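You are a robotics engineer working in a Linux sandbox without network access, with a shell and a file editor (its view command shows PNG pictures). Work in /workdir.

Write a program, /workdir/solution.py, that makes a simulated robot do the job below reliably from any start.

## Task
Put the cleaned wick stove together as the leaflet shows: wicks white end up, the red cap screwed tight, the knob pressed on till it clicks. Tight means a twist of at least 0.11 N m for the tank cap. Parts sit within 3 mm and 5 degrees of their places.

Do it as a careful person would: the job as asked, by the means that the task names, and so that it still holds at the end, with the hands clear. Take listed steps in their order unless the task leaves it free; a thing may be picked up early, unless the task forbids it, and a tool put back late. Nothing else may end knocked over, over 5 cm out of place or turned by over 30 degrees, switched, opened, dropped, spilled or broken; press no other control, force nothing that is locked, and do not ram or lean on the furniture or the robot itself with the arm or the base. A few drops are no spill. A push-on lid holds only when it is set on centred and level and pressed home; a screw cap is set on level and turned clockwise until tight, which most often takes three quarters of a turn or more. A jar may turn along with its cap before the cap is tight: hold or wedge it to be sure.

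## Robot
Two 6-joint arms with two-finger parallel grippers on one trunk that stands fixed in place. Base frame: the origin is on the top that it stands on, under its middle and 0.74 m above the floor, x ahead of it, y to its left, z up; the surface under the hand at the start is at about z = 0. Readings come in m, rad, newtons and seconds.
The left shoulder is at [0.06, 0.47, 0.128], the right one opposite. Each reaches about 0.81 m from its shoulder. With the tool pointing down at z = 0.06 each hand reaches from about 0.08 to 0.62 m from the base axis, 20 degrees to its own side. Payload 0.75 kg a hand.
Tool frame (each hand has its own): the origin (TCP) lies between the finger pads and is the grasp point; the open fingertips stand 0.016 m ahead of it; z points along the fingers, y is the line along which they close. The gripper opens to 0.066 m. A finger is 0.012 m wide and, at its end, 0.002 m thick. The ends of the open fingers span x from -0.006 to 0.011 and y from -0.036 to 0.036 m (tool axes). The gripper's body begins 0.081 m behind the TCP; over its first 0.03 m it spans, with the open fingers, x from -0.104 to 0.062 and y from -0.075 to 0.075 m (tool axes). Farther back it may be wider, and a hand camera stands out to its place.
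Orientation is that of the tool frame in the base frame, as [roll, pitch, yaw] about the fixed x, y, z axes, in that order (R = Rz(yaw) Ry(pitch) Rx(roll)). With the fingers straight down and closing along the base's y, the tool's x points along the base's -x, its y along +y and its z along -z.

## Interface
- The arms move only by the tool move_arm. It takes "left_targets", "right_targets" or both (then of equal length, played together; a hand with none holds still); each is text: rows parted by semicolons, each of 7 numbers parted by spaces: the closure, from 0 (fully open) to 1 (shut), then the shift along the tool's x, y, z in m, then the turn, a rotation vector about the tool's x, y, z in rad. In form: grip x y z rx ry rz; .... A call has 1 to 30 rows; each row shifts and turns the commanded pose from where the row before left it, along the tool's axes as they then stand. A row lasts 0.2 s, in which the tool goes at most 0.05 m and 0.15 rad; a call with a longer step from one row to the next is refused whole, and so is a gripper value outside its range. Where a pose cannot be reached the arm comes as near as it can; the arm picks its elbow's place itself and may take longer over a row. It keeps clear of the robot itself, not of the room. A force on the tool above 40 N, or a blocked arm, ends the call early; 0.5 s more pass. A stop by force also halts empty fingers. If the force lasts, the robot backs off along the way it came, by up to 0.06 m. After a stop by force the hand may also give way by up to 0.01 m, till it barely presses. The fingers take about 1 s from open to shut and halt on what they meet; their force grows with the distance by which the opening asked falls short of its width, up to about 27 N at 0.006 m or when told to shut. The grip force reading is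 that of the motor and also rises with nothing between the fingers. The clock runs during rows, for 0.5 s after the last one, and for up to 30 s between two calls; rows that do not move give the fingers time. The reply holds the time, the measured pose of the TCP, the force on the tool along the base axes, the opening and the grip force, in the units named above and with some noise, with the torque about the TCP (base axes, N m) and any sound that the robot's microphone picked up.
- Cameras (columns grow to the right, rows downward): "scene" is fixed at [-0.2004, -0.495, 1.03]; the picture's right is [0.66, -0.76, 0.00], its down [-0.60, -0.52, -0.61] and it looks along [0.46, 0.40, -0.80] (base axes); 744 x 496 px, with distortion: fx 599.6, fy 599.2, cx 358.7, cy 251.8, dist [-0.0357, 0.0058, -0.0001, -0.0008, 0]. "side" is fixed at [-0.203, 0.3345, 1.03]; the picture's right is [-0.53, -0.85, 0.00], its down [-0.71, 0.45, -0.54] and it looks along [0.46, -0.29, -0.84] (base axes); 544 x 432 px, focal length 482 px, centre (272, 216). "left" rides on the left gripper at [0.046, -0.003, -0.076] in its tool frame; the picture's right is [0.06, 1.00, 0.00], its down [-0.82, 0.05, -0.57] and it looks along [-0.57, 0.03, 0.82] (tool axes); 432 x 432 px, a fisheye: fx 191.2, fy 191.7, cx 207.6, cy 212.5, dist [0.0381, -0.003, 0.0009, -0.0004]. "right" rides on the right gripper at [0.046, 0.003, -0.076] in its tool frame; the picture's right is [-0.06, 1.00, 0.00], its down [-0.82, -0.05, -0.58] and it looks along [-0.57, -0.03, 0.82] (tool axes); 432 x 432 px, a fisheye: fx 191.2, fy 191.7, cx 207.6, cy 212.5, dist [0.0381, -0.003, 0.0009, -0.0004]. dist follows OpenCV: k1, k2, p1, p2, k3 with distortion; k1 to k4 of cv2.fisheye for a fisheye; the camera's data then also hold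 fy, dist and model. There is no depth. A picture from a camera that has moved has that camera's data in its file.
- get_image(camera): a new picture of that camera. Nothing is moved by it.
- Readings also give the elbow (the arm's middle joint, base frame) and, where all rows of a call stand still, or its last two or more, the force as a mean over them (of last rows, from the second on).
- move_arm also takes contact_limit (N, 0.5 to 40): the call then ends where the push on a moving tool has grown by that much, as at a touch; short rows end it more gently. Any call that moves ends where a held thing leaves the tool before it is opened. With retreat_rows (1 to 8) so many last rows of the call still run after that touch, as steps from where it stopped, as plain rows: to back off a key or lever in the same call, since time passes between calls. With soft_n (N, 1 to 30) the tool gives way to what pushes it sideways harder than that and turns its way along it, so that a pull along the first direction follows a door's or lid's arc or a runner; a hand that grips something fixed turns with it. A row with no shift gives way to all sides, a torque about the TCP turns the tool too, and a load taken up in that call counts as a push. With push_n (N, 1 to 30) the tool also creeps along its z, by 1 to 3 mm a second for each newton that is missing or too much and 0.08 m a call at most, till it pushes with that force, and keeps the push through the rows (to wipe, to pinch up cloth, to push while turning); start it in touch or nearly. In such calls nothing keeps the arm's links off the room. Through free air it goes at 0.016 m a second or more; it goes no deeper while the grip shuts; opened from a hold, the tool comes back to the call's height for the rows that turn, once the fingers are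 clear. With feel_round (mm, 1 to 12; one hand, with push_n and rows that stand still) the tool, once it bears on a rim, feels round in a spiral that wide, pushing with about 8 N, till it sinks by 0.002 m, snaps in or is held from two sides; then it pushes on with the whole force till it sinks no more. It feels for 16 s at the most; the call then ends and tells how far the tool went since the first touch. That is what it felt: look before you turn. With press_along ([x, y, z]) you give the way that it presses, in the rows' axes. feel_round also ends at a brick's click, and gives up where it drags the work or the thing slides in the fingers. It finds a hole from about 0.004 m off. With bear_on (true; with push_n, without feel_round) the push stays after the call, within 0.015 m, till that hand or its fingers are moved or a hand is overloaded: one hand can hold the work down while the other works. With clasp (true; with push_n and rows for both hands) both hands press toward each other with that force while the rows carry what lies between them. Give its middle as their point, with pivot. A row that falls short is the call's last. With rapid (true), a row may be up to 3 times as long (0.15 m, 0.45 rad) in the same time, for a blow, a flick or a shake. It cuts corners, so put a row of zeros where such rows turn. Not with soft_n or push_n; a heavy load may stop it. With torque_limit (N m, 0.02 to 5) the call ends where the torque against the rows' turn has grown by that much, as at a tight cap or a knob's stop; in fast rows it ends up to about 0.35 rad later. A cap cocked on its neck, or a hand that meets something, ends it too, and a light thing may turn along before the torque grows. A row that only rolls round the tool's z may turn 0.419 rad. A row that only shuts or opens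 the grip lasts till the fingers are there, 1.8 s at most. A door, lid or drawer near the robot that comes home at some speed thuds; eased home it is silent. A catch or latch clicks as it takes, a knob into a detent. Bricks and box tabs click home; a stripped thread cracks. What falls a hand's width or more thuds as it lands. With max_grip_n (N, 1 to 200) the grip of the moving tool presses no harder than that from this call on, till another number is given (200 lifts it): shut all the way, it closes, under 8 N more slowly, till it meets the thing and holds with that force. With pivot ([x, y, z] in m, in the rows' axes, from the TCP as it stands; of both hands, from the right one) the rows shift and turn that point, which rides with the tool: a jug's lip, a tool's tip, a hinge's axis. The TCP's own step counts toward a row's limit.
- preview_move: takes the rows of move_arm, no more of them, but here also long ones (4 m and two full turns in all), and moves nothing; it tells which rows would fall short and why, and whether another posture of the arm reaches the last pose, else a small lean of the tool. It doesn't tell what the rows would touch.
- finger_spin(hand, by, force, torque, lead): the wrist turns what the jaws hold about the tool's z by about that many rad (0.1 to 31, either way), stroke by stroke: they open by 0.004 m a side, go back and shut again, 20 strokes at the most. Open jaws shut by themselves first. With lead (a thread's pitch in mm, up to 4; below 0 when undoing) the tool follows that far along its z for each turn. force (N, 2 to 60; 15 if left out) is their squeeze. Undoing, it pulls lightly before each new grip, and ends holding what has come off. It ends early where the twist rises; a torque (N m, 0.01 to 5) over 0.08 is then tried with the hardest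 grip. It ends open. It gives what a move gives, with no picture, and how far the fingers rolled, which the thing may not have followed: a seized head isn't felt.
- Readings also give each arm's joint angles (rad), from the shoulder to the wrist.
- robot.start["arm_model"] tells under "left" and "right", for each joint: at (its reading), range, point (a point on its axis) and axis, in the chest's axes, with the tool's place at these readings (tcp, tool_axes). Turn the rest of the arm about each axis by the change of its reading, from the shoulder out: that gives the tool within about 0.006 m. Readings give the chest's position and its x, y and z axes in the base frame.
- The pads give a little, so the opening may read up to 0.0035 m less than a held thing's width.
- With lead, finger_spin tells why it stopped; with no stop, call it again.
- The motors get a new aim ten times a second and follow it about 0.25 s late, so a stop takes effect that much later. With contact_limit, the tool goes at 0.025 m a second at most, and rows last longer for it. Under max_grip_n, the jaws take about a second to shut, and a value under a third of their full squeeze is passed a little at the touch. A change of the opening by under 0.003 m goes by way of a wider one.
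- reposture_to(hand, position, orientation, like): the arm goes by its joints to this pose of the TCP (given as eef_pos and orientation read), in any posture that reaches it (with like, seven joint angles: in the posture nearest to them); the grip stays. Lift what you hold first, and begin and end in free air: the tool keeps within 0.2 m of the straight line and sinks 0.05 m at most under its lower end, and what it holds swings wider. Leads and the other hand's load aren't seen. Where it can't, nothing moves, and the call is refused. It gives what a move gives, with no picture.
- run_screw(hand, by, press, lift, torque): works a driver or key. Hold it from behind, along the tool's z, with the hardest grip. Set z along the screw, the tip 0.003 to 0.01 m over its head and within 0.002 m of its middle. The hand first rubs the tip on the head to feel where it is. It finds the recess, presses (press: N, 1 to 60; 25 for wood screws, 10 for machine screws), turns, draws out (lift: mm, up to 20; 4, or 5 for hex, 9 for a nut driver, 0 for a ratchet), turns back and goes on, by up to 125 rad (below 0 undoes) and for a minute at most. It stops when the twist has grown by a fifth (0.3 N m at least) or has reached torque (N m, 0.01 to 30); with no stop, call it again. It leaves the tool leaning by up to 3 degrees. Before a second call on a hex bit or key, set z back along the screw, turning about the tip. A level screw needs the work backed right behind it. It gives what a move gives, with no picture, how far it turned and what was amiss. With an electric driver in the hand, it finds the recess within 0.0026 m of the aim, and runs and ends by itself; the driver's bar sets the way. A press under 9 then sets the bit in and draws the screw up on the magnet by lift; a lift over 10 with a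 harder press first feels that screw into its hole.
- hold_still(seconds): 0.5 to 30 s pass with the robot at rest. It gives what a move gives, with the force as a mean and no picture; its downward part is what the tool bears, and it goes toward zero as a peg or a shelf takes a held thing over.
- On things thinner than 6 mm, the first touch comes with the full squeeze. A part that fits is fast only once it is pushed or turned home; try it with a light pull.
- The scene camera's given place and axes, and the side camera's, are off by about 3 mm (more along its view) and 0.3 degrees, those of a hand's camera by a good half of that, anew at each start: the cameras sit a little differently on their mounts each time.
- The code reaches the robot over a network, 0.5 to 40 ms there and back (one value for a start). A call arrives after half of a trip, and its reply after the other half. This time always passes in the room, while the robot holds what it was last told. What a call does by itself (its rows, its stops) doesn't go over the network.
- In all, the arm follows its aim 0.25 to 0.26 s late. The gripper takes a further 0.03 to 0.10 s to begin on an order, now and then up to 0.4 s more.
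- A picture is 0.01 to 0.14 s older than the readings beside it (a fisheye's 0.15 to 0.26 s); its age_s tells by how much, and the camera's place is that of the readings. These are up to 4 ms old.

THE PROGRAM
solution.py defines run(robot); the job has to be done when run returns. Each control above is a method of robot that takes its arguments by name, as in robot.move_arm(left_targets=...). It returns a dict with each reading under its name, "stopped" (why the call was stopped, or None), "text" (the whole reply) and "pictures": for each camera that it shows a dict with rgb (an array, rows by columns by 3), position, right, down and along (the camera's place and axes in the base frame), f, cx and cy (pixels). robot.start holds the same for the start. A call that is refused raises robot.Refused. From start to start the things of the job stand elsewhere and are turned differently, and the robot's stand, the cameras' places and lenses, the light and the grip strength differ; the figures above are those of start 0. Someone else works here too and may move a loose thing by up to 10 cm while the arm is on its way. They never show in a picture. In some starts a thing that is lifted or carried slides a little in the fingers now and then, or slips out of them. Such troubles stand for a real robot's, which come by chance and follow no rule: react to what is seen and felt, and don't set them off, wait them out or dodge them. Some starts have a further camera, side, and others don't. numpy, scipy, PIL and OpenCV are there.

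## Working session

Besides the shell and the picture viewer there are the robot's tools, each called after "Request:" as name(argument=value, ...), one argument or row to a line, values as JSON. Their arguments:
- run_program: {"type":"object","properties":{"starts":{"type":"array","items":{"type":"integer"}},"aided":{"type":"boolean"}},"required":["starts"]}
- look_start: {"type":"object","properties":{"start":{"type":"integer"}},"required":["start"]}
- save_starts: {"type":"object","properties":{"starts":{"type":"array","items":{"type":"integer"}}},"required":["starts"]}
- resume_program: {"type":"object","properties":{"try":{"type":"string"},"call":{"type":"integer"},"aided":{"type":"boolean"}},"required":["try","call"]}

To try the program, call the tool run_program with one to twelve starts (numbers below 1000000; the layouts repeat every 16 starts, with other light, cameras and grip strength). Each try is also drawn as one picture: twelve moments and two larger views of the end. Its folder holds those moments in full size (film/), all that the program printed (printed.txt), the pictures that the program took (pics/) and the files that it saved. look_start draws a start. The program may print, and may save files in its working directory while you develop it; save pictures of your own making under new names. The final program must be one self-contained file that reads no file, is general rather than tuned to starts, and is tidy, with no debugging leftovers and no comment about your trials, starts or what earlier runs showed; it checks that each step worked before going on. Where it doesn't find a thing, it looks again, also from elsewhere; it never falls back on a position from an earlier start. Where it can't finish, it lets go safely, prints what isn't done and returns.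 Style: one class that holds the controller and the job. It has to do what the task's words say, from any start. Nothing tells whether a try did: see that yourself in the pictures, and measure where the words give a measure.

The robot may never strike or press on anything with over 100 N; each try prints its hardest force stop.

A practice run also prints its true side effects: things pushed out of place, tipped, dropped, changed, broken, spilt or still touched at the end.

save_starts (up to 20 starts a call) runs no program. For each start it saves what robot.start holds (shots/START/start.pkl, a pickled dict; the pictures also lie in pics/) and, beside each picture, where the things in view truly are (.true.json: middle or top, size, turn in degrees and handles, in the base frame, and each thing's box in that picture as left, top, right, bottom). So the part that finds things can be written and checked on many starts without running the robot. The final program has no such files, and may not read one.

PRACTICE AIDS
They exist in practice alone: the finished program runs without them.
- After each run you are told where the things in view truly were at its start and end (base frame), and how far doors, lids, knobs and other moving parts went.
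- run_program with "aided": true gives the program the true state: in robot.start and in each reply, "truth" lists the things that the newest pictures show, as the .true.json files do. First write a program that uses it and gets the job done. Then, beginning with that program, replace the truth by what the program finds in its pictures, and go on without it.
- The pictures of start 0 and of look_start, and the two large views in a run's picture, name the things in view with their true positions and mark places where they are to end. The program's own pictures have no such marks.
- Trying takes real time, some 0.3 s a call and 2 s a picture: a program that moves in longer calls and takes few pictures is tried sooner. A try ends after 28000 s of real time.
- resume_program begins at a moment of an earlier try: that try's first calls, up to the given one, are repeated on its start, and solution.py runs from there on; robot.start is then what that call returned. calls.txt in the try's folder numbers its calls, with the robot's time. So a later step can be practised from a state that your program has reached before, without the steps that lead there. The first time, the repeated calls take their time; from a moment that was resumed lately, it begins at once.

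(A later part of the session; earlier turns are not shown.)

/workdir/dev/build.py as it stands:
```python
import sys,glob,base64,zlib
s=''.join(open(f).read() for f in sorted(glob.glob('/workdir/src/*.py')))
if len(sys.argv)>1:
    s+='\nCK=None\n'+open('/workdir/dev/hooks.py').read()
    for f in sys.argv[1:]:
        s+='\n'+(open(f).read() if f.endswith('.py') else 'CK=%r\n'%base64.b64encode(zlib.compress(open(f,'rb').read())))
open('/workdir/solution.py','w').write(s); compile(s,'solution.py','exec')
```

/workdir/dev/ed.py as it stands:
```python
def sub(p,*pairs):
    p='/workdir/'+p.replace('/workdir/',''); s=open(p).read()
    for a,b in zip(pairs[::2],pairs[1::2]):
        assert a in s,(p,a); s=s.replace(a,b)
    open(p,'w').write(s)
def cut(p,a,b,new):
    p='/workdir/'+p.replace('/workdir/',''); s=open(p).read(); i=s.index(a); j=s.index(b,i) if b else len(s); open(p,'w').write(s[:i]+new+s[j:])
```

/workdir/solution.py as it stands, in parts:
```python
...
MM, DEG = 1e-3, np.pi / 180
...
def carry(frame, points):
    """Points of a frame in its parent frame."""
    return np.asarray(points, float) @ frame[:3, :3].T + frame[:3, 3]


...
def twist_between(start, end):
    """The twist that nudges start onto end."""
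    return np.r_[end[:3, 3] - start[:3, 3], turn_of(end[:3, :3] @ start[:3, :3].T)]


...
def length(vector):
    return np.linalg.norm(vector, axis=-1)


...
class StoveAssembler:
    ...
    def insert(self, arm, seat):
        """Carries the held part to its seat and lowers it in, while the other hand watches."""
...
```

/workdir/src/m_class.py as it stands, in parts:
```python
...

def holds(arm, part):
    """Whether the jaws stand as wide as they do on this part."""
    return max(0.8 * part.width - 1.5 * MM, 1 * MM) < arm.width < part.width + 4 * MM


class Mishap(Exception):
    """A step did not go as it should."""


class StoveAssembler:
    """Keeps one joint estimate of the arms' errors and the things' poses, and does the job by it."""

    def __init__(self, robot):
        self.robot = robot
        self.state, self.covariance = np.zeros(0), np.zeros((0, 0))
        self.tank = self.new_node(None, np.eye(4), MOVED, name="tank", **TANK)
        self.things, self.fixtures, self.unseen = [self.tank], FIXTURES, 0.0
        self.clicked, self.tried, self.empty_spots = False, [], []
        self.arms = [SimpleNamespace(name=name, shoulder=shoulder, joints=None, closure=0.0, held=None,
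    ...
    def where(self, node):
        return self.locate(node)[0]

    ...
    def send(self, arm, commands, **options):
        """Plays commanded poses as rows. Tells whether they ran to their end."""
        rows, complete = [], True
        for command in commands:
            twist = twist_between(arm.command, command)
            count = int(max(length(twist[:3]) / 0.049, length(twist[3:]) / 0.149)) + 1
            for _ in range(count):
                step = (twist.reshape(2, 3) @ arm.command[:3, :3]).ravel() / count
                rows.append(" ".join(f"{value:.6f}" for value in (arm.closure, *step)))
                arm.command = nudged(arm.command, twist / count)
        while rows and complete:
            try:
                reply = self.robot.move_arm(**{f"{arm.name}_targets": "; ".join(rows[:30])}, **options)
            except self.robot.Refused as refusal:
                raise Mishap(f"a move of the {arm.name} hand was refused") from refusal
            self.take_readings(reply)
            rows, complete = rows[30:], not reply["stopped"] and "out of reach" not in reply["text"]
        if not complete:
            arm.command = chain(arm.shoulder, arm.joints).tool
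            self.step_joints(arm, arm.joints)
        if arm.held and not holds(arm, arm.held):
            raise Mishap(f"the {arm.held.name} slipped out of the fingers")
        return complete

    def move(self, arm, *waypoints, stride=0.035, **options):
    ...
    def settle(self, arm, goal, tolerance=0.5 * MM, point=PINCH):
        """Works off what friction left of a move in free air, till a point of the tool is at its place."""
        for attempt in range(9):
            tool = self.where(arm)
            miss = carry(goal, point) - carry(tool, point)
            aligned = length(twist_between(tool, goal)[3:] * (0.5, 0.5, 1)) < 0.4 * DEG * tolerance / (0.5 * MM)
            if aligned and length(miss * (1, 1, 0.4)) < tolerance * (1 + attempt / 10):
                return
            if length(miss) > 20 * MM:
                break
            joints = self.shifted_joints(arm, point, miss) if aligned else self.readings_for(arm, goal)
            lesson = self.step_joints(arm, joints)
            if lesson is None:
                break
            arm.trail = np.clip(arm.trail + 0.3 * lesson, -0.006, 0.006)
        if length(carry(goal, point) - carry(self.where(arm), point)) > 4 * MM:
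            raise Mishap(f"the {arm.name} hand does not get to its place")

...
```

```bash
cd /workdir && grep -c "get to its place" runs/02[2468]_*/say.txt runs/03[034]_*/say.txt | grep -v ":0"; for r in 022 024 028 034; do echo $r $(cat runs/${r}_*/say.txt | grep " settle " | awk '{print $3}' | sort -n | uniq -c | awk '{printf "%s:%s ",$2,$1}'); done; grep -h "settle [789] " runs/034_*/say.txt | sed 's/  */ /g' | head -30; grep -h "^left offsets" runs/034_start{6011,7016,7012}/say.txt | sed 's/.*trail//'; ls runs/034_start7016 | head -30 | tr '\n' ' '
```

```text
runs/022_start81/say.txt:1
runs/024_start1011/say.txt:1
runs/024_start2019/say.txt:1
runs/034_start6011/say.txt:1
runs/034_start7016/say.txt:1
022 0:206 1:356 2:165 3:104 4:56 5:37 6:36 7:18 8:7 9:20
024 0:213 1:365 2:155 3:86 4:58 5:34 6:31 7:17 8:13 9:18
028 0:215 1:320 2:179 3:102 4:74 5:35 6:31 7:13 8:10 9:12
034 0:188 1:292 2:125 3:73 4:62 5:29 6:27 7:15 8:6 9:12
494 settle 7 . [-0.1 0.2 -11.0] [-0.3 -0.1 -1.5]
831 settle 7 . [-0.6 1.0 -4.5] [0.2 -0.1 -0.6]
336 settle 9 . [0.1 0.3 -5.2] [0.9 0.2 -0.1]
577 settle 9 . [0.4 0.3 -4.7] [0.3 -0.4 -0.4]
938 settle 7 . [-0.9 -0.7 -7.0] [0.3 0.0 1.2]
96 settle 9 . [0.6 0.2 -7.4] [0.2 -0.6 2.0]
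425 settle 9 . [-0.3 -0.9 -3.8] [-1.2 -0.0 -0.9]
476 settle 7 . [0.2 -1.3 -6.5] [0.2 -0.1 0.6]
730 settle 9 . [0.1 -1.4 -7.0] [0.5 0.4 0.8]
429 settle 9 . [-0.2 -0.2 -5.0] [-1.3 2.2 -2.2]
704 settle 7 . [-1.3 0.2 -6.7] [-1.2 0.3 -0.0]
716 settle 8 . [-0.9 0.1 -4.8] [0.2 0.4 0.9]
87 settle 7 . [0.3 -0.5 -3.3] [-0.1 -0.3 0.1]
355 settle 7 . [1.0 -0.1 -6.0] [0.0 0.5 0.2]
502 settle 9 . [0.3 -0.8 -6.5] [0.0 0.3 -3.9]
594 settle 9 . [0.7 -0.3 -3.2] [-0.1 -0.2 -1.3]
635 settle 7 . [-0.9 -1.5 -3.5] [0.7 -0.1 0.7]
919 settle 9 . [2.3 0.9 3.3] [0.7 -0.3 -2.4]
931 settle 8 . [0.5 -0.9 -7.9] [-0.3 -0.1 2.1]
187 settle 9 . [0.5 0.4 -4.7] [0.2 1.5 0.7]
460 settle 7 . [0.2 -1.2 -7.5] [-0.4 0.7 -0.2]
507 settle 9 . [-1.2 -0.6 -5.6] [-0.0 0.2 -3.6]
642 settle 7 . [0.4 -1.0 -8.1] [0.1 -0.1 -0.9]
692 settle 8 . [0.0 -0.8 -6.9] [-0.1 0.4 -0.6]
128 settle 7 . [-0.1 -0.3 -6.5] [-0.1 0.7 -0.0]
465 settle 7 . [-0.3 -0.5 -5.5] [-0.6 -0.2 0.7]
647 settle 8 . [0.1 0.3 -7.3] [-0.2 0.2 0.5]
513 settle 7 . [0.2 -0.9 -3.8] [-0.5 -0.5 0.6]
93 settle 9 . [0.3 0.2 -5.6] [0.3 -0.1 -0.7]
193 settle 8 . [-0.8 0.5 -8.8] [-0.3 0.7 0.1]
 [0.0 -3.1 -3.9 1.9 2.9 6.0 0.9 1.4 -6.0 1.7 -1.0 6.0]
 [-0.3 -4.0 2.6 0.5 -3.3 5.4 0.6 5.8 1.6 -1.1 3.3 6.0]
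 [-0.9 -5.9 -3.4 0.1 -4.8 -6.0 0.8 2.4 1.3 -1.0 -2.1 6.0]
calls.txt ck_141.pkl ck_279.pkl ck_324.pkl ck_387.pkl ck_432.pkl ck_478.pkl ck_51.pkl ck_519.pkl ck_564.pkl ck_612.pkl ck_660.pkl ck_704.pkl ck_749.pkl ck_788.pkl ck_834.pkl ck_876.pkl ck_915.pkl ck_95.pkl film film.png log.pkl pics printed.txt say.txt solution.py 
```

```bash
cd /workdir && python3 - <<'EOF'
import sys; sys.path.insert(0,'dev')
from ed import sub
sub('src/m_class.py','''        for attempt in range(9):
            tool = self.where(arm)
            miss = carry(goal, point) - carry(tool, point)
            aligned = length(twist_between(tool, goal)[3:] * (0.5, 0.5, 1)) < 0.4 * DEG * tolerance / (0.5 * MM)
            if aligned and length(miss * (1, 1, 0.4)) < tolerance * (1 + attempt / 10):
''','''        for allowed in tolerance * np.geomspace(1, 3.5, 15):
            tool = self.where(arm)
            miss = carry(goal, point) - carry(tool, point)
            aligned = length(twist_between(tool, goal)[3:] * (0.5, 0.5, 1)) < allowed * 0.8 * DEG / MM
            if aligned and length(miss * (1, 1, 0.4)) < allowed:
''','''        rows, complete = [], True
''','''        check_hold(arm)
        rows, complete = [], True
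''','''        if arm.held and not holds(arm, arm.held):
            raise Mishap(f"the {arm.held.name} slipped out of the fingers")
        return complete
''','''        check_hold(arm)
        return complete
''','''def holds(arm, part):
    """Whether the jaws stand as wide as they do on this part."""
    return max(0.8 * part.width - 1.5 * MM, 1 * MM) < arm.width < part.width + 4 * MM


class Mishap(Exception):
    """A step did not go as it should."""
''','''class Mishap(Exception):
    """A step did not go as it should."""


def holds(arm, part):
    """Whether the jaws stand as wide as they do on this part."""
    return max(0.8 * part.width - 1.5 * MM, 1 * MM) < arm.width < part.width + 4 * MM


def check_hold(arm):
    if arm.held and not holds(arm, arm.held):
        raise Mishap(f"the {arm.held.name} slipped out of the fingers")
''')
EOF
python3 dev/build.py && awk 'length>120' solution.py | wc -l && python3 -m pyflakes solution.py; cp solution.py keep/final_035.py; rm -rf keep/src_035; cp -r src keep/src_035; diff keep/final_031.py solution.py | grep -c '^[<>]'; head -20 solution.py
```

```text
0
49
"""Puts the wick stove together as its leaflet shows, guided by the two hand cameras.

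The outlines of the tank and the parts are fitted to the pictures. One Kalman filter takes in these fits and
keeps both the poses of the things and the errors of the arms' readings. One hand carries a part while the
other watches its seat from the side, and no step counts as done until the part is seen to sit there.
"""
from contextlib import contextmanager, suppress
from types import SimpleNamespace

import cv2
import numpy as np
from scipy import ndimage
from scipy.spatial.transform import Rotation

MM, DEG = 1e-3, np.pi / 180
UP = np.array([0.0, 0.0, 1.0])


# ---------------------------------------------------------------- poses
python3.13: No module named pyflakes
```

```bash
cd /workdir && cat runs/028_*/say.txt runs/034_*/say.txt | grep inhand | awk '{split($4,a,"="); w=a[2]+0; if(w>0.3){ if(!($3 in lo)||w<lo[$3])lo[$3]=w; if(w>hi[$3])hi[$3]=w}} END{for(k in lo) printf "%s %s..%s; ",k,lo[k],hi[k]}'
```

```text
inner 2.2..2.7; wick 9.5..10.1; stand 51.6..51.8; cap 34.1..35.3; strainer 23.8..24.5; spreader 16.5..17; ring 27..27.4; middle 1.6..2.7; knob 26.4..27.4; outer 1.6..3; 
```

Request:
run_program(
  starts=[8000,8001,8003,8004,8006,8007,8009,8010,8011,8012,8014,8015],
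)

```text
start 8000: the program ran to its end; ended at 1098 s after 900 calls; force stops 0; side effects: none; picture: runs/035_start8000/film.png
truly, at the start (base frame, m): fuel strainer middle [0.12, -0.015, 0.009], turned 96.0 degrees; burner ring middle [0.271, -0.459, 0.024], turned -90.0 degrees; stove wick middle [0.258, 0.378, 0.038], turned -94.0 degrees; stove wick middle [0.255, 0.343, 0.038], turned -94.0 degrees; stove wick middle [0.253, 0.309, 0.038], turned -94.0 degrees; stove wick middle [0.251, 0.274, 0.038], turned -94.0 degrees; stove wick middle [0.249, 0.239, 0.038], turned -94.0 degrees; stove wick middle [0.246, 0.204, 0.038], turned -94.0 degrees; stove wick middle [0.244, 0.169, 0.038], turned -94.0 degrees; stove wick middle [0.242, 0.134, 0.038], turned -94.0 degrees; inner sleeve middle [0.319, -0.295, 0.039], turned -90.0 degrees; middle sleeve middle [0.458, -0.481, 0.047], turned -90.0 degrees; outer sleeve middle [0.447, -0.325, 0.054], turned -90.0 degrees; flame spreader middle [0.083, -0.135, 0.014], turned -34.0 degrees; pot stand middle [0.399, 0.246, 0.02], turned -94.0 degrees; tank cap middle [0.197, 0.26, 0.013], turned -94.0 degrees
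truly, at the end (base frame, m): fuel strainer middle [0.238, -0.113, 0.073], turned 32.0 degrees; burner ring middle [0.336, -0.075, 0.128], turned -44.0 degrees; stove wick middle [0.317, -0.032, 0.114], turned 171.0 degrees; stove wick middle [0.291, -0.057, 0.114], turned -137.0 degrees; stove wick middle [0.353, -0.031, 0.114], turned -97.0 degrees; stove wick middle [0.291, -0.095, 0.114], turned -78.0 degrees; stove wick middle [0.379, -0.057, 0.114], turned -78.0 degrees; stove wick middle [0.317, -0.12, 0.114], turned -77.0 degrees; stove wick middle [0.379, -0.094, 0.114], turned -64.0 degrees; stove wick middle [0.353, -0.119, 0.114], turned -64.0 degrees; inner sleeve middle [0.336, -0.075, 0.147], turned -59.0 degrees; middle sleeve middle [0.336, -0.075, 0.155], turned -60.0 degrees; outer sleeve middle [0.335, -0.075, 0.162], turned -44.0 degrees; flame spreader middle [0.335, -0.074, 0.188], turned -64.0 degrees; pot stand middle [0.33, -0.085, 0.216], turned 150.0 degrees; tank cap middle [0.238, -0.113, 0.08], turned -153.0 degrees
The stove is put together.

start 8001: the program ran to its end; ended at 1144 s after 930 calls; force stops 0; side effects: none; picture: runs/035_start8001/film.png
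truly, at the start (base frame, m): fuel strainer middle [0.222, 0.455, 0.009], turned 112.0 degrees; burner ring middle [0.236, -0.471, 0.024], turned -88.0 degrees; stove wick middle [0.263, 0.367, 0.038], turned -90.0 degrees; stove wick middle [0.263, 0.332, 0.038], turned -90.0 degrees; stove wick middle [0.263, 0.297, 0.038], turned -90.0 degrees; stove wick middle [0.263, 0.262, 0.038], turned -90.0 degrees; stove wick middle [0.263, 0.227, 0.038], turned -90.0 degrees; stove wick middle [0.263, 0.192, 0.038], turned -90.0 degrees; stove wick middle [0.263, 0.157, 0.038], turned -90.0 degrees; stove wick middle [0.263, 0.122, 0.038], turned -90.0 degrees; inner sleeve middle [0.134, -0.161, 0.035], turned 99.0 degrees; middle sleeve middle [0.424, -0.488, 0.047], turned -88.0 degrees; outer sleeve middle [0.408, -0.332, 0.054], turned -88.0 degrees; flame spreader middle [0.188, -0.308, 0.018], turned -88.0 degrees; pot stand middle [0.413, 0.245, 0.02], turned -90.0 degrees; tank cap middle [0.222, 0.247, 0.013], turned -18.0 degrees
truly, at the end (base frame, m): fuel strainer middle [0.238, -0.114, 0.073], turned -91.0 degrees; burner ring middle [0.335, -0.075, 0.128], turned -45.0 degrees; stove wick middle [0.29, -0.058, 0.114], turned -135.0 degrees; stove wick middle [0.29, -0.094, 0.114], turned -74.0 degrees; stove wick middle [0.379, -0.057, 0.114], turned -73.0 degrees; stove wick middle [0.317, -0.12, 0.114], turned -75.0 degrees; stove wick middle [0.379, -0.094, 0.114], turned -74.0 degrees; stove wick middle [0.353, -0.12, 0.114], turned -59.0 degrees; inner sleeve middle [0.335, -0.075, 0.147], turned 84.0 degrees; middle sleeve middle [0.335, -0.074, 0.155], turned -57.0 degrees; outer sleeve middle [0.336, -0.075, 0.162], turned -42.0 degrees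; flame spreader middle [0.335, -0.075, 0.188], turned -73.0 degrees; pot stand middle [0.329, -0.085, 0.216], turned 150.0 degrees; tank cap middle [0.238, -0.114, 0.08], turned -78.0 degrees; wick knob middle [0.237, -0.039, 0.091], turned -179.0 degrees; burner tray middle [0.318, -0.405, 0.007], turned -88.0 degrees
The stove is put together.

start 8003: the program ran to its end; ended at 1085 s after 952 calls; force stops 0; side effects: none; picture: runs/035_start8003/film.png
truly, at the start (base frame, m): fuel strainer middle [0.135, 0.236, 0.009], turned -169.0 degrees; burner ring middle [0.246, -0.493, 0.024], turned -94.0 degrees; stove wick middle [0.263, 0.367, 0.038], turned -90.0 degrees; stove wick middle [0.263, 0.332, 0.038], turned -90.0 degrees; stove wick middle [0.263, 0.297, 0.038], turned -90.0 degrees; stove wick middle [0.263, 0.262, 0.038], turned -90.0 degrees; stove wick middle [0.263, 0.227, 0.038], turned -90.0 degrees; stove wick middle [0.263, 0.192, 0.038], turned -90.0 degrees; stove wick middle [0.263, 0.157, 0.038], turned -90.0 degrees; stove wick middle [0.263, 0.122, 0.038], turned -90.0 degrees; inner sleeve middle [0.305, -0.333, 0.039], turned -94.0 degrees; middle sleeve middle [0.431, -0.528, 0.047], turned -94.0 degrees; outer sleeve middle [0.431, -0.372, 0.054], turned -94.0 degrees; flame spreader middle [0.137, -0.161, 0.014], turned -46.0 degrees; pot stand middle [0.413, 0.245, 0.02], turned -90.0 degrees; tank cap middle [0.21, 0.245, 0.013], turned -90.0 degrees
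truly, at the end (base frame, m): fuel strainer middle [0.238, -0.113, 0.073], turned 175.0 degrees; burner ring middle [0.335, -0.074, 0.128], turned -45.0 degrees; stove wick middle [0.353, -0.031, 0.114], turned -90.0 degrees; stove wick middle [0.291, -0.093, 0.114], turned -73.0 degrees; stove wick middle [0.379, -0.057, 0.114], turned -75.0 degrees; stove wick middle [0.316, -0.119, 0.114], turned -75.0 degrees; stove wick middle [0.379, -0.094, 0.114], turned -77.0 degrees; stove wick middle [0.353, -0.119, 0.114], turned -60.0 degrees; inner sleeve middle [0.335, -0.075, 0.147], turned -64.0 degrees; middle sleeve middle [0.336, -0.074, 0.155], turned -64.0 degrees; outer sleeve middle [0.335, -0.075, 0.162], turned -50.0 degrees; flame spreader middle [0.335, -0.075, 0.188], turned -61.0 degrees; pot stand middle [0.33, -0.083, 0.216], turned 150.0 degrees; tank cap middle [0.238, -0.113, 0.08], turned -164.0 degrees; wick knob middle [0.238, -0.038, 0.091], turned -180.0 degrees; burner tray middle [0.334, -0.435, 0.007], turned -94.0 degrees
The stove is put together.

start 8004: the program ran to its end; ended at 1130 s after 946 calls; force stops 0; side effects: none; picture: runs/035_start8004/film.png
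truly, at the start (base frame, m): fuel strainer middle [0.305, 0.418, 0.009], turned -130.0 degrees; burner ring middle [0.251, -0.485, 0.024], turned -94.0 degrees; stove wick middle [0.263, 0.367, 0.038], turned -90.0 degrees; stove wick middle [0.263, 0.332, 0.038], turned -90.0 degrees; stove wick middle [0.263, 0.297, 0.038], turned -90.0 degrees; stove wick middle [0.263, 0.262, 0.038], turned -90.0 degrees; stove wick middle [0.263, 0.227, 0.038], turned -90.0 degrees; stove wick middle [0.263, 0.192, 0.038], turned -90.0 degrees; stove wick middle [0.263, 0.157, 0.038], turned -90.0 degrees; stove wick middle [0.263, 0.122, 0.038], turned -90.0 degrees; inner sleeve middle [0.122, -0.088, 0.035], turned -165.0 degrees; middle sleeve middle [0.436, -0.521, 0.047], turned -94.0 degrees; outer sleeve middle [0.436, -0.364, 0.054], turned -94.0 degrees; flame spreader middle [0.219, -0.319, 0.018], turned -94.0 degrees; pot stand middle [0.413, 0.245, 0.02], turned -90.0 degrees; tank cap middle [0.21, 0.245, 0.013], turned -90.0 degrees
truly, at the end (base frame, m): fuel strainer middle [0.238, -0.116, 0.073], turned -147.0 degrees; burner ring middle [0.336, -0.076, 0.128], turned -44.0 degrees; stove wick middle [0.315, -0.033, 0.114], turned 178.0 degrees; stove wick middle [0.289, -0.059, 0.114], turned -89.0 degrees; stove wick middle [0.352, -0.032, 0.114], turned -90.0 degrees; stove wick middle [0.291, -0.096, 0.114], turned -74.0 degrees; stove wick middle [0.379, -0.058, 0.114], turned -75.0 degrees; stove wick middle [0.317, -0.121, 0.114], turned -59.0 degrees; stove wick middle [0.379, -0.095, 0.114], turned -60.0 degrees; stove wick middle [0.354, -0.121, 0.114], turned -90.0 degrees; inner sleeve middle [0.335, -0.076, 0.147], turned -176.0 degrees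; middle sleeve middle [0.336, -0.075, 0.155], turned -64.0 degrees; outer sleeve middle [0.335, -0.076, 0.162], turned -50.0 degrees; flame spreader middle [0.334, -0.076, 0.188], turned 9.0 degrees; pot stand middle [0.345, -0.076, 0.216], turned -89.0 degrees; tank cap middle [0.238, -0.116, 0.08], turned -149.0 degrees
Trying again: the spreader slipped out of the fingers.
The stove is put together.

start 8006: the program ran to its end; ended at 1110 s after 956 calls; force stops 0; side effects: none; picture: runs/035_start8006/film.png
truly, at the start (base frame, m): fuel strainer middle [0.304, 0.458, 0.009], turned -61.0 degrees; burner ring middle [0.223, -0.452, 0.024], turned -95.0 degrees; stove wick middle [0.233, 0.355, 0.038], turned -84.0 degrees; stove wick middle [0.236, 0.321, 0.038], turned -84.0 degrees; stove wick middle [0.239, 0.286, 0.038], turned -84.0 degrees; stove wick middle [0.243, 0.251, 0.038], turned -84.0 degrees; stove wick middle [0.246, 0.216, 0.038], turned -84.0 degrees; stove wick middle [0.25, 0.181, 0.038], turned -84.0 degrees; stove wick middle [0.253, 0.146, 0.038], turned -84.0 degrees; stove wick middle [0.256, 0.112, 0.038], turned -84.0 degrees; inner sleeve middle [0.12, -0.081, 0.035], turned 119.0 degrees; middle sleeve middle [0.408, -0.49, 0.047], turned -95.0 degrees; outer sleeve middle [0.409, -0.333, 0.054], turned -95.0 degrees; flame spreader middle [0.192, -0.285, 0.018], turned -95.0 degrees; pot stand middle [0.394, 0.248, 0.02], turned -84.0 degrees; tank cap middle [0.192, 0.228, 0.013], turned -84.0 degrees
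truly, at the end (base frame, m): fuel strainer middle [0.239, -0.117, 0.073], turned -149.0 degrees; burner ring middle [0.336, -0.076, 0.128], turned -44.0 degrees; stove wick middle [0.316, -0.033, 0.114], turned -163.0 degrees; stove wick middle [0.29, -0.059, 0.114], turned -80.0 degrees; stove wick middle [0.352, -0.033, 0.114], turned -78.0 degrees; stove wick middle [0.291, -0.096, 0.114], turned -79.0 degrees; stove wick middle [0.378, -0.058, 0.114], turned -81.0 degrees; stove wick middle [0.318, -0.122, 0.114], turned -85.0 degrees; stove wick middle [0.38, -0.094, 0.114], turned -72.0 degrees; stove wick middle [0.354, -0.121, 0.114], turned -46.0 degrees; inner sleeve middle [0.336, -0.076, 0.147], turned 105.0 degrees; middle sleeve middle [0.336, -0.076, 0.155], turned -64.0 degrees; outer sleeve middle [0.335, -0.076, 0.162], turned -49.0 degrees; flame spreader middle [0.336, -0.075, 0.188], turned -93.0 degrees; pot stand middle [0.329, -0.087, 0.216], turned 151.0 degrees; tank cap middle [0.238, -0.116, 0.08], turned -157.0 degrees
The stove is put together.

start 8007: the program ran to its end; ended at 1081 s after 940 calls; force stops 0; side effects: none; picture: runs/035_start8007/film.png
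truly, at the start (base frame, m): fuel strainer middle [0.36, 0.111, 0.013], turned 178.0 degrees; burner ring middle [0.247, -0.466, 0.024], turned 7.0 degrees; stove wick middle [0.244, 0.364, 0.038], turned -87.0 degrees; stove wick middle [0.246, 0.329, 0.038], turned -87.0 degrees; stove wick middle [0.248, 0.294, 0.038], turned -87.0 degrees; stove wick middle [0.25, 0.259, 0.038], turned -87.0 degrees; stove wick middle [0.252, 0.224, 0.038], turned -87.0 degrees; stove wick middle [0.253, 0.189, 0.038], turned -87.0 degrees; stove wick middle [0.255, 0.154, 0.038], turned -87.0 degrees; stove wick middle [0.257, 0.12, 0.038], turned -87.0 degrees; inner sleeve middle [0.106, -0.196, 0.035], turned 86.0 degrees; middle sleeve middle [0.439, -0.502, 0.047], turned -89.0 degrees; outer sleeve middle [0.426, -0.346, 0.054], turned -89.0 degrees; flame spreader middle [0.11, -0.085, 0.014], turned 7.0 degrees; pot stand middle [0.4, 0.25, 0.02], turned -87.0 degrees; tank cap middle [0.198, 0.239, 0.013], turned -87.0 degrees
truly, at the end (base frame, m): fuel strainer middle [0.238, -0.116, 0.073], turned 177.0 degrees; burner ring middle [0.335, -0.076, 0.128], turned 46.0 degrees; stove wick middle [0.315, -0.032, 0.114], turned -176.0 degrees; stove wick middle [0.29, -0.059, 0.114], turned -86.0 degrees; stove wick middle [0.352, -0.031, 0.114], turned -87.0 degrees; stove wick middle [0.291, -0.096, 0.114], turned -74.0 degrees; stove wick middle [0.379, -0.058, 0.114], turned -73.0 degrees; stove wick middle [0.317, -0.121, 0.114], turned -72.0 degrees; stove wick middle [0.379, -0.094, 0.114], turned -73.0 degrees; stove wick middle [0.353, -0.12, 0.114], turned -55.0 degrees; inner sleeve middle [0.335, -0.076, 0.147], turned 72.0 degrees; middle sleeve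 middle [0.336, -0.075, 0.155], turned -59.0 degrees; outer sleeve middle [0.335, -0.076, 0.162], turned -44.0 degrees; flame spreader middle [0.336, -0.076, 0.188], turned -8.0 degrees; pot stand middle [0.33, -0.085, 0.216], turned 151.0 degrees; tank cap middle [0.238, -0.115, 0.08], turned -154.0 degrees
The stove is put together.

start 8009: the program ran to its end; ended at 1114 s after 941 calls; force stops 0; side effects: none; picture: runs/035_start8009/film.png
truly, at the start (base frame, m): fuel strainer middle [0.303, 0.46, 0.009], turned 31.0 degrees; burner ring middle [0.267, -0.49, 0.024], turned -89.0 degrees; stove wick middle [0.244, 0.361, 0.038], turned -90.0 degrees; stove wick middle [0.244, 0.326, 0.038], turned -90.0 degrees; stove wick middle [0.244, 0.291, 0.038], turned -90.0 degrees; stove wick middle [0.243, 0.256, 0.038], turned -90.0 degrees; stove wick middle [0.243, 0.221, 0.038], turned -90.0 degrees; stove wick middle [0.243, 0.186, 0.038], turned -90.0 degrees; stove wick middle [0.243, 0.151, 0.038], turned -90.0 degrees; stove wick middle [0.243, 0.116, 0.038], turned -90.0 degrees; inner sleeve middle [0.136, 0.017, 0.035], turned -81.0 degrees; middle sleeve middle [0.455, -0.508, 0.047], turned -89.0 degrees; outer sleeve middle [0.44, -0.352, 0.054], turned -89.0 degrees; flame spreader middle [0.219, -0.328, 0.018], turned -89.0 degrees; pot stand middle [0.393, 0.238, 0.02], turned -90.0 degrees; tank cap middle [0.19, 0.239, 0.013], turned -90.0 degrees
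truly, at the end (base frame, m): fuel strainer middle [0.238, -0.117, 0.073], turned -44.0 degrees; burner ring middle [0.335, -0.076, 0.128], turned -44.0 degrees; stove wick middle [0.315, -0.033, 0.114], turned -180.0 degrees; stove wick middle [0.289, -0.059, 0.114], turned -89.0 degrees; stove wick middle [0.352, -0.032, 0.114], turned -89.0 degrees; stove wick middle [0.29, -0.096, 0.114], turned -74.0 degrees; stove wick middle [0.317, -0.121, 0.114], turned -59.0 degrees; stove wick middle [0.379, -0.094, 0.114], turned -37.0 degrees; stove wick middle [0.353, -0.121, 0.114], turned -42.0 degrees; inner sleeve middle [0.335, -0.075, 0.147], turned -94.0 degrees; middle sleeve middle [0.335, -0.075, 0.155], turned -53.0 degrees; outer sleeve middle [0.334, -0.077, 0.162], turned -41.0 degrees; flame spreader middle [0.335, -0.075, 0.188], turned -71.0 degrees; pot stand middle [0.343, -0.077, 0.216], turned -89.0 degrees; tank cap middle [0.238, -0.116, 0.08], turned -166.0 degrees; wick knob middle [0.236, -0.042, 0.091], turned -179.0 degrees
The stove is put together.

start 8010: the program ran to its end; ended at 1062 s after 912 calls; force stops 0; side effects: none; picture: runs/035_start8010/film.png
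truly, at the start (base frame, m): fuel strainer middle [0.065, 0.259, 0.009], turned 109.0 degrees; burner ring middle [0.236, -0.465, 0.024], turned -97.0 degrees; stove wick middle [0.263, 0.368, 0.038], turned -90.0 degrees; stove wick middle [0.263, 0.333, 0.038], turned -90.0 degrees; stove wick middle [0.263, 0.298, 0.038], turned -90.0 degrees; stove wick middle [0.263, 0.263, 0.038], turned -90.0 degrees; stove wick middle [0.263, 0.228, 0.038], turned -90.0 degrees; stove wick middle [0.263, 0.193, 0.038], turned -90.0 degrees; stove wick middle [0.263, 0.158, 0.038], turned -90.0 degrees; stove wick middle [0.263, 0.123, 0.038], turned -90.0 degrees; inner sleeve middle [0.258, -0.293, 0.039], turned -78.0 degrees; middle sleeve middle [0.419, -0.51, 0.047], turned -97.0 degrees; outer sleeve middle [0.427, -0.354, 0.054], turned -97.0 degrees; flame spreader middle [0.109, -0.166, 0.014], turned -24.0 degrees; pot stand middle [0.413, 0.245, 0.02], turned -90.0 degrees; tank cap middle [0.225, 0.243, 0.013], turned -84.0 degrees
truly, at the end (base frame, m): fuel strainer middle [0.238, -0.114, 0.073], turned 78.0 degrees; burner ring middle [0.335, -0.075, 0.128], turned -45.0 degrees; stove wick middle [0.316, -0.031, 0.114], turned -177.0 degrees; stove wick middle [0.29, -0.057, 0.114], turned -89.0 degrees; stove wick middle [0.353, -0.032, 0.114], turned -90.0 degrees; stove wick middle [0.29, -0.095, 0.114], turned -75.0 degrees; stove wick middle [0.379, -0.057, 0.114], turned -89.0 degrees; stove wick middle [0.316, -0.121, 0.114], turned -76.0 degrees; stove wick middle [0.379, -0.093, 0.114], turned -59.0 degrees; stove wick middle [0.354, -0.12, 0.114], turned -59.0 degrees; inner sleeve middle [0.335, -0.074, 0.147], turned -61.0 degrees;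 middle sleeve middle [0.336, -0.075, 0.155], turned -66.0 degrees; outer sleeve middle [0.336, -0.075, 0.162], turned -51.0 degrees; flame spreader middle [0.335, -0.074, 0.188], turned -39.0 degrees; pot stand middle [0.33, -0.084, 0.216], turned 151.0 degrees; tank cap middle [0.238, -0.114, 0.08], turned -153.0 degrees
The stove is put together.

start 8011: the program ran to its end; ended at 1089 s after 935 calls; force stops 0; side effects: none; picture: runs/035_start8011/film.png
truly, at the start (base frame, m): fuel strainer middle [0.041, 0.086, 0.009], turned 150.0 degrees; burner ring middle [0.268, -0.454, 0.024], turned -91.0 degrees; stove wick middle [0.263, 0.368, 0.038], turned -90.0 degrees; stove wick middle [0.263, 0.333, 0.038], turned -90.0 degrees; stove wick middle [0.263, 0.298, 0.038], turned -90.0 degrees; stove wick middle [0.263, 0.263, 0.038], turned -90.0 degrees; stove wick middle [0.263, 0.228, 0.038], turned -90.0 degrees; stove wick middle [0.263, 0.193, 0.038], turned -90.0 degrees; stove wick middle [0.263, 0.158, 0.038], turned -90.0 degrees; stove wick middle [0.263, 0.123, 0.038], turned -90.0 degrees; inner sleeve middle [0.043, -0.144, 0.035], turned 168.0 degrees; middle sleeve middle [0.454, -0.478, 0.047], turned -91.0 degrees; outer sleeve middle [0.445, -0.322, 0.054], turned -91.0 degrees; flame spreader middle [0.266, -0.294, 0.018], turned -72.0 degrees; pot stand middle [0.413, 0.245, 0.02], turned -90.0 degrees; tank cap middle [0.21, 0.245, 0.013], turned -90.0 degrees
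truly, at the end (base frame, m): fuel strainer middle [0.238, -0.113, 0.073], turned 136.0 degrees; burner ring middle [0.335, -0.075, 0.128], turned -44.0 degrees; stove wick middle [0.316, -0.031, 0.114], turned -180.0 degrees; stove wick middle [0.29, -0.057, 0.114], turned -90.0 degrees; stove wick middle [0.353, -0.031, 0.114], turned -74.0 degrees; stove wick middle [0.29, -0.094, 0.114], turned -90.0 degrees; stove wick middle [0.379, -0.057, 0.114], turned -75.0 degrees; stove wick middle [0.317, -0.12, 0.114], turned -75.0 degrees; stove wick middle [0.38, -0.093, 0.114], turned -59.0 degrees; inner sleeve middle [0.336, -0.074, 0.147], turned 138.0 degrees; middle sleeve middle [0.335, -0.075, 0.155], turned -33.0 degrees; outer sleeve middle [0.335, -0.075, 0.162], turned -46.0 degrees; flame spreader middle [0.336, -0.074, 0.188], turned -57.0 degrees; pot stand middle [0.329, -0.083, 0.216], turned 150.0 degrees; tank cap middle [0.238, -0.113, 0.08], turned -163.0 degrees; wick knob middle [0.237, -0.038, 0.091], turned -179.0 degrees
The stove is put together.

start 8012: the program ran to its end; ended at 1087 s after 904 calls; force stops 0; side effects: none; picture: runs/035_start8012/film.png
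truly, at the start (base frame, m): fuel strainer middle [0.025, 0.319, 0.009], turned 90.0 degrees; burner ring middle [0.242, -0.5, 0.024], turned -89.0 degrees; stove wick middle [0.263, 0.367, 0.038], turned -90.0 degrees; stove wick middle [0.263, 0.332, 0.038], turned -90.0 degrees; stove wick middle [0.263, 0.297, 0.038], turned -90.0 degrees; stove wick middle [0.263, 0.262, 0.038], turned -90.0 degrees; stove wick middle [0.263, 0.227, 0.038], turned -90.0 degrees; stove wick middle [0.263, 0.192, 0.038], turned -90.0 degrees; stove wick middle [0.263, 0.157, 0.038], turned -90.0 degrees; stove wick middle [0.263, 0.122, 0.038], turned -90.0 degrees; inner sleeve middle [0.287, -0.335, 0.039], turned -89.0 degrees; middle sleeve middle [0.429, -0.519, 0.047], turned -89.0 degrees; outer sleeve middle [0.415, -0.363, 0.054], turned -89.0 degrees; flame spreader middle [0.195, -0.337, 0.018], turned -89.0 degrees; pot stand middle [0.413, 0.245, 0.02], turned -90.0 degrees; tank cap middle [0.21, 0.245, 0.013], turned -90.0 degrees
truly, at the end (base frame, m): fuel strainer middle [0.238, -0.115, 0.073], turned -14.0 degrees; burner ring middle [0.335, -0.075, 0.128], turned -44.0 degrees; stove wick middle [0.353, -0.032, 0.114], turned -89.0 degrees; stove wick middle [0.291, -0.095, 0.114], turned -75.0 degrees; stove wick middle [0.379, -0.057, 0.114], turned -75.0 degrees; stove wick middle [0.317, -0.12, 0.114], turned -61.0 degrees; stove wick middle [0.379, -0.094, 0.114], turned -60.0 degrees; stove wick middle [0.354, -0.12, 0.114], turned -60.0 degrees; inner sleeve middle [0.335, -0.075, 0.147], turned -58.0 degrees; middle sleeve middle [0.336, -0.075, 0.155], turned -60.0 degrees; outer sleeve middle [0.335, -0.076, 0.162], turned -43.0 degrees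; flame spreader middle [0.335, -0.074, 0.188], turned -73.0 degrees; pot stand middle [0.344, -0.076, 0.216], turned -89.0 degrees; tank cap middle [0.238, -0.115, 0.08], turned -179.0 degrees; wick knob middle [0.237, -0.04, 0.091], turned -179.0 degrees; burner tray middle [0.324, -0.434, 0.007], turned -89.0 degrees
The stove is put together.

start 8014: the program ran to its end; ended at 1112 s after 963 calls; force stops 0; side effects: none; picture: runs/035_start8014/film.png
truly, at the start (base frame, m): fuel strainer middle [0.204, 0.449, 0.009], turned -26.0 degrees; burner ring middle [0.271, -0.459, 0.024], turned -90.0 degrees; stove wick middle [0.263, 0.367, 0.038], turned -90.0 degrees; stove wick middle [0.263, 0.332, 0.038], turned -90.0 degrees; stove wick middle [0.263, 0.297, 0.038], turned -90.0 degrees; stove wick middle [0.263, 0.262, 0.038], turned -90.0 degrees; stove wick middle [0.263, 0.227, 0.038], turned -90.0 degrees; stove wick middle [0.263, 0.192, 0.038], turned -90.0 degrees; stove wick middle [0.263, 0.157, 0.038], turned -90.0 degrees; stove wick middle [0.263, 0.122, 0.038], turned -90.0 degrees; inner sleeve middle [0.251, -0.32, 0.039], turned 96.0 degrees; middle sleeve middle [0.458, -0.481, 0.047], turned -90.0 degrees; outer sleeve middle [0.447, -0.325, 0.054], turned -90.0 degrees; flame spreader middle [0.093, -0.196, 0.014], turned 153.0 degrees; pot stand middle [0.413, 0.245, 0.02], turned -90.0 degrees; tank cap middle [0.21, 0.245, 0.013], turned -90.0 degrees
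truly, at the end (base frame, m): burner ring middle [0.336, -0.076, 0.128], turned -44.0 degrees; stove wick middle [0.352, -0.032, 0.114], turned -90.0 degrees; stove wick middle [0.291, -0.096, 0.114], turned -74.0 degrees; stove wick middle [0.379, -0.057, 0.114], turned -74.0 degrees; stove wick middle [0.318, -0.121, 0.114], turned -75.0 degrees; stove wick middle [0.38, -0.094, 0.114], turned -74.0 degrees; stove wick middle [0.354, -0.121, 0.114], turned -60.0 degrees; inner sleeve middle [0.336, -0.075, 0.147], turned 128.0 degrees; middle sleeve middle [0.336, -0.075, 0.155], turned -59.0 degrees; outer sleeve middle [0.335, -0.076, 0.162], turned -45.0 degrees; flame spreader middle [0.337, -0.075, 0.188], turned 123.0 degrees; pot stand middle [0.345, -0.077, 0.216], turned -89.0 degrees; tank cap middle [0.238, -0.116, 0.08], turned -149.0 degrees; wick knob middle [0.237, -0.041, 0.091], turned -179.0 degrees; burner tray middle [0.355, -0.395, 0.007], turned -90.0 degrees; wick tray middle [0.354, 0.246, 0.014], turned -90.0 degrees
The stove is put together.

start 8015: the program ran to its end; ended at 1091 s after 937 calls; force stops 0; side effects: none; picture: runs/035_start8015/film.png
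truly, at the start (base frame, m): fuel strainer middle [0.081, 0.117, 0.009], turned 179.0 degrees; burner ring middle [0.271, -0.459, 0.024], turned -90.0 degrees; stove wick middle [0.263, 0.367, 0.038], turned -90.0 degrees; stove wick middle [0.263, 0.332, 0.038], turned -90.0 degrees; stove wick middle [0.263, 0.297, 0.038], turned -90.0 degrees; stove wick middle [0.263, 0.262, 0.038], turned -90.0 degrees; stove wick middle [0.263, 0.227, 0.038], turned -90.0 degrees; stove wick middle [0.263, 0.192, 0.038], turned -90.0 degrees; stove wick middle [0.263, 0.157, 0.038], turned -90.0 degrees; stove wick middle [0.263, 0.122, 0.038], turned -90.0 degrees; inner sleeve middle [0.319, -0.295, 0.039], turned -90.0 degrees; middle sleeve middle [0.458, -0.481, 0.047], turned -90.0 degrees; outer sleeve middle [0.447, -0.325, 0.054], turned -90.0 degrees; flame spreader middle [0.078, -0.243, 0.014], turned -156.0 degrees; pot stand middle [0.413, 0.245, 0.02], turned -90.0 degrees; tank cap middle [0.21, 0.245, 0.013], turned -90.0 degrees
truly, at the end (base frame, m): fuel strainer middle [0.239, -0.115, 0.073], turned 179.0 degrees; burner ring middle [0.335, -0.075, 0.128], turned -44.0 degrees; stove wick middle [0.316, -0.032, 0.114], turned -179.0 degrees; stove wick middle [0.29, -0.059, 0.114], turned -90.0 degrees; stove wick middle [0.353, -0.032, 0.114], turned -90.0 degrees; stove wick middle [0.291, -0.095, 0.114], turned -75.0 degrees; stove wick middle [0.379, -0.057, 0.114], turned -75.0 degrees; stove wick middle [0.317, -0.12, 0.114], turned -60.0 degrees; stove wick middle [0.379, -0.094, 0.114], turned -61.0 degrees; stove wick middle [0.353, -0.12, 0.114], turned -59.0 degrees; inner sleeve middle [0.335, -0.076, 0.147], turned -59.0 degrees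; middle sleeve middle [0.336, -0.075, 0.155], turned -60.0 degrees; outer sleeve middle [0.335, -0.076, 0.162], turned -44.0 degrees; flame spreader middle [0.335, -0.076, 0.188], turned 175.0 degrees; pot stand middle [0.344, -0.075, 0.216], turned -90.0 degrees; tank cap middle [0.238, -0.114, 0.08], turned -179.0 degrees
The stove is put together.
```

```bash
cd /workdir; ls runs/035_start8000/film | tr '\n' ' '; ls runs/035_start8000/pics | tail -4; python3 - <<'EOF'
import glob,cv2,numpy as np
ims=[]
for d in sorted(glob.glob('runs/035_*')):
    P=sorted(glob.glob(d+'/pics/*_right.png'))
    im=cv2.imread(P[-1])[20:330,60:370]
    im=cv2.resize(im,(380,380),interpolation=cv2.INTER_CUBIC); im=(255*(im/255.)**.75).astype(np.uint8)
    cv2.putText(im,d[-4:],(4,16),0,.55,(0,255,255),2); ims.append(im)
cv2.imwrite('v/end35.png',np.vstack([np.hstack(ims[i:i+4]) for i in range(0,12,4)]))
EOF
```

```text
00_0s.png 01_39s.png 02_77s.png 03_133s.png 04_184s.png 05_264s.png 06_375s.png 07_522s.png 08_714s.png 09_836s.png 10_977s.png 11_1098s.png 950_left.json
950_left.png
952_right.json
952_right.png
```

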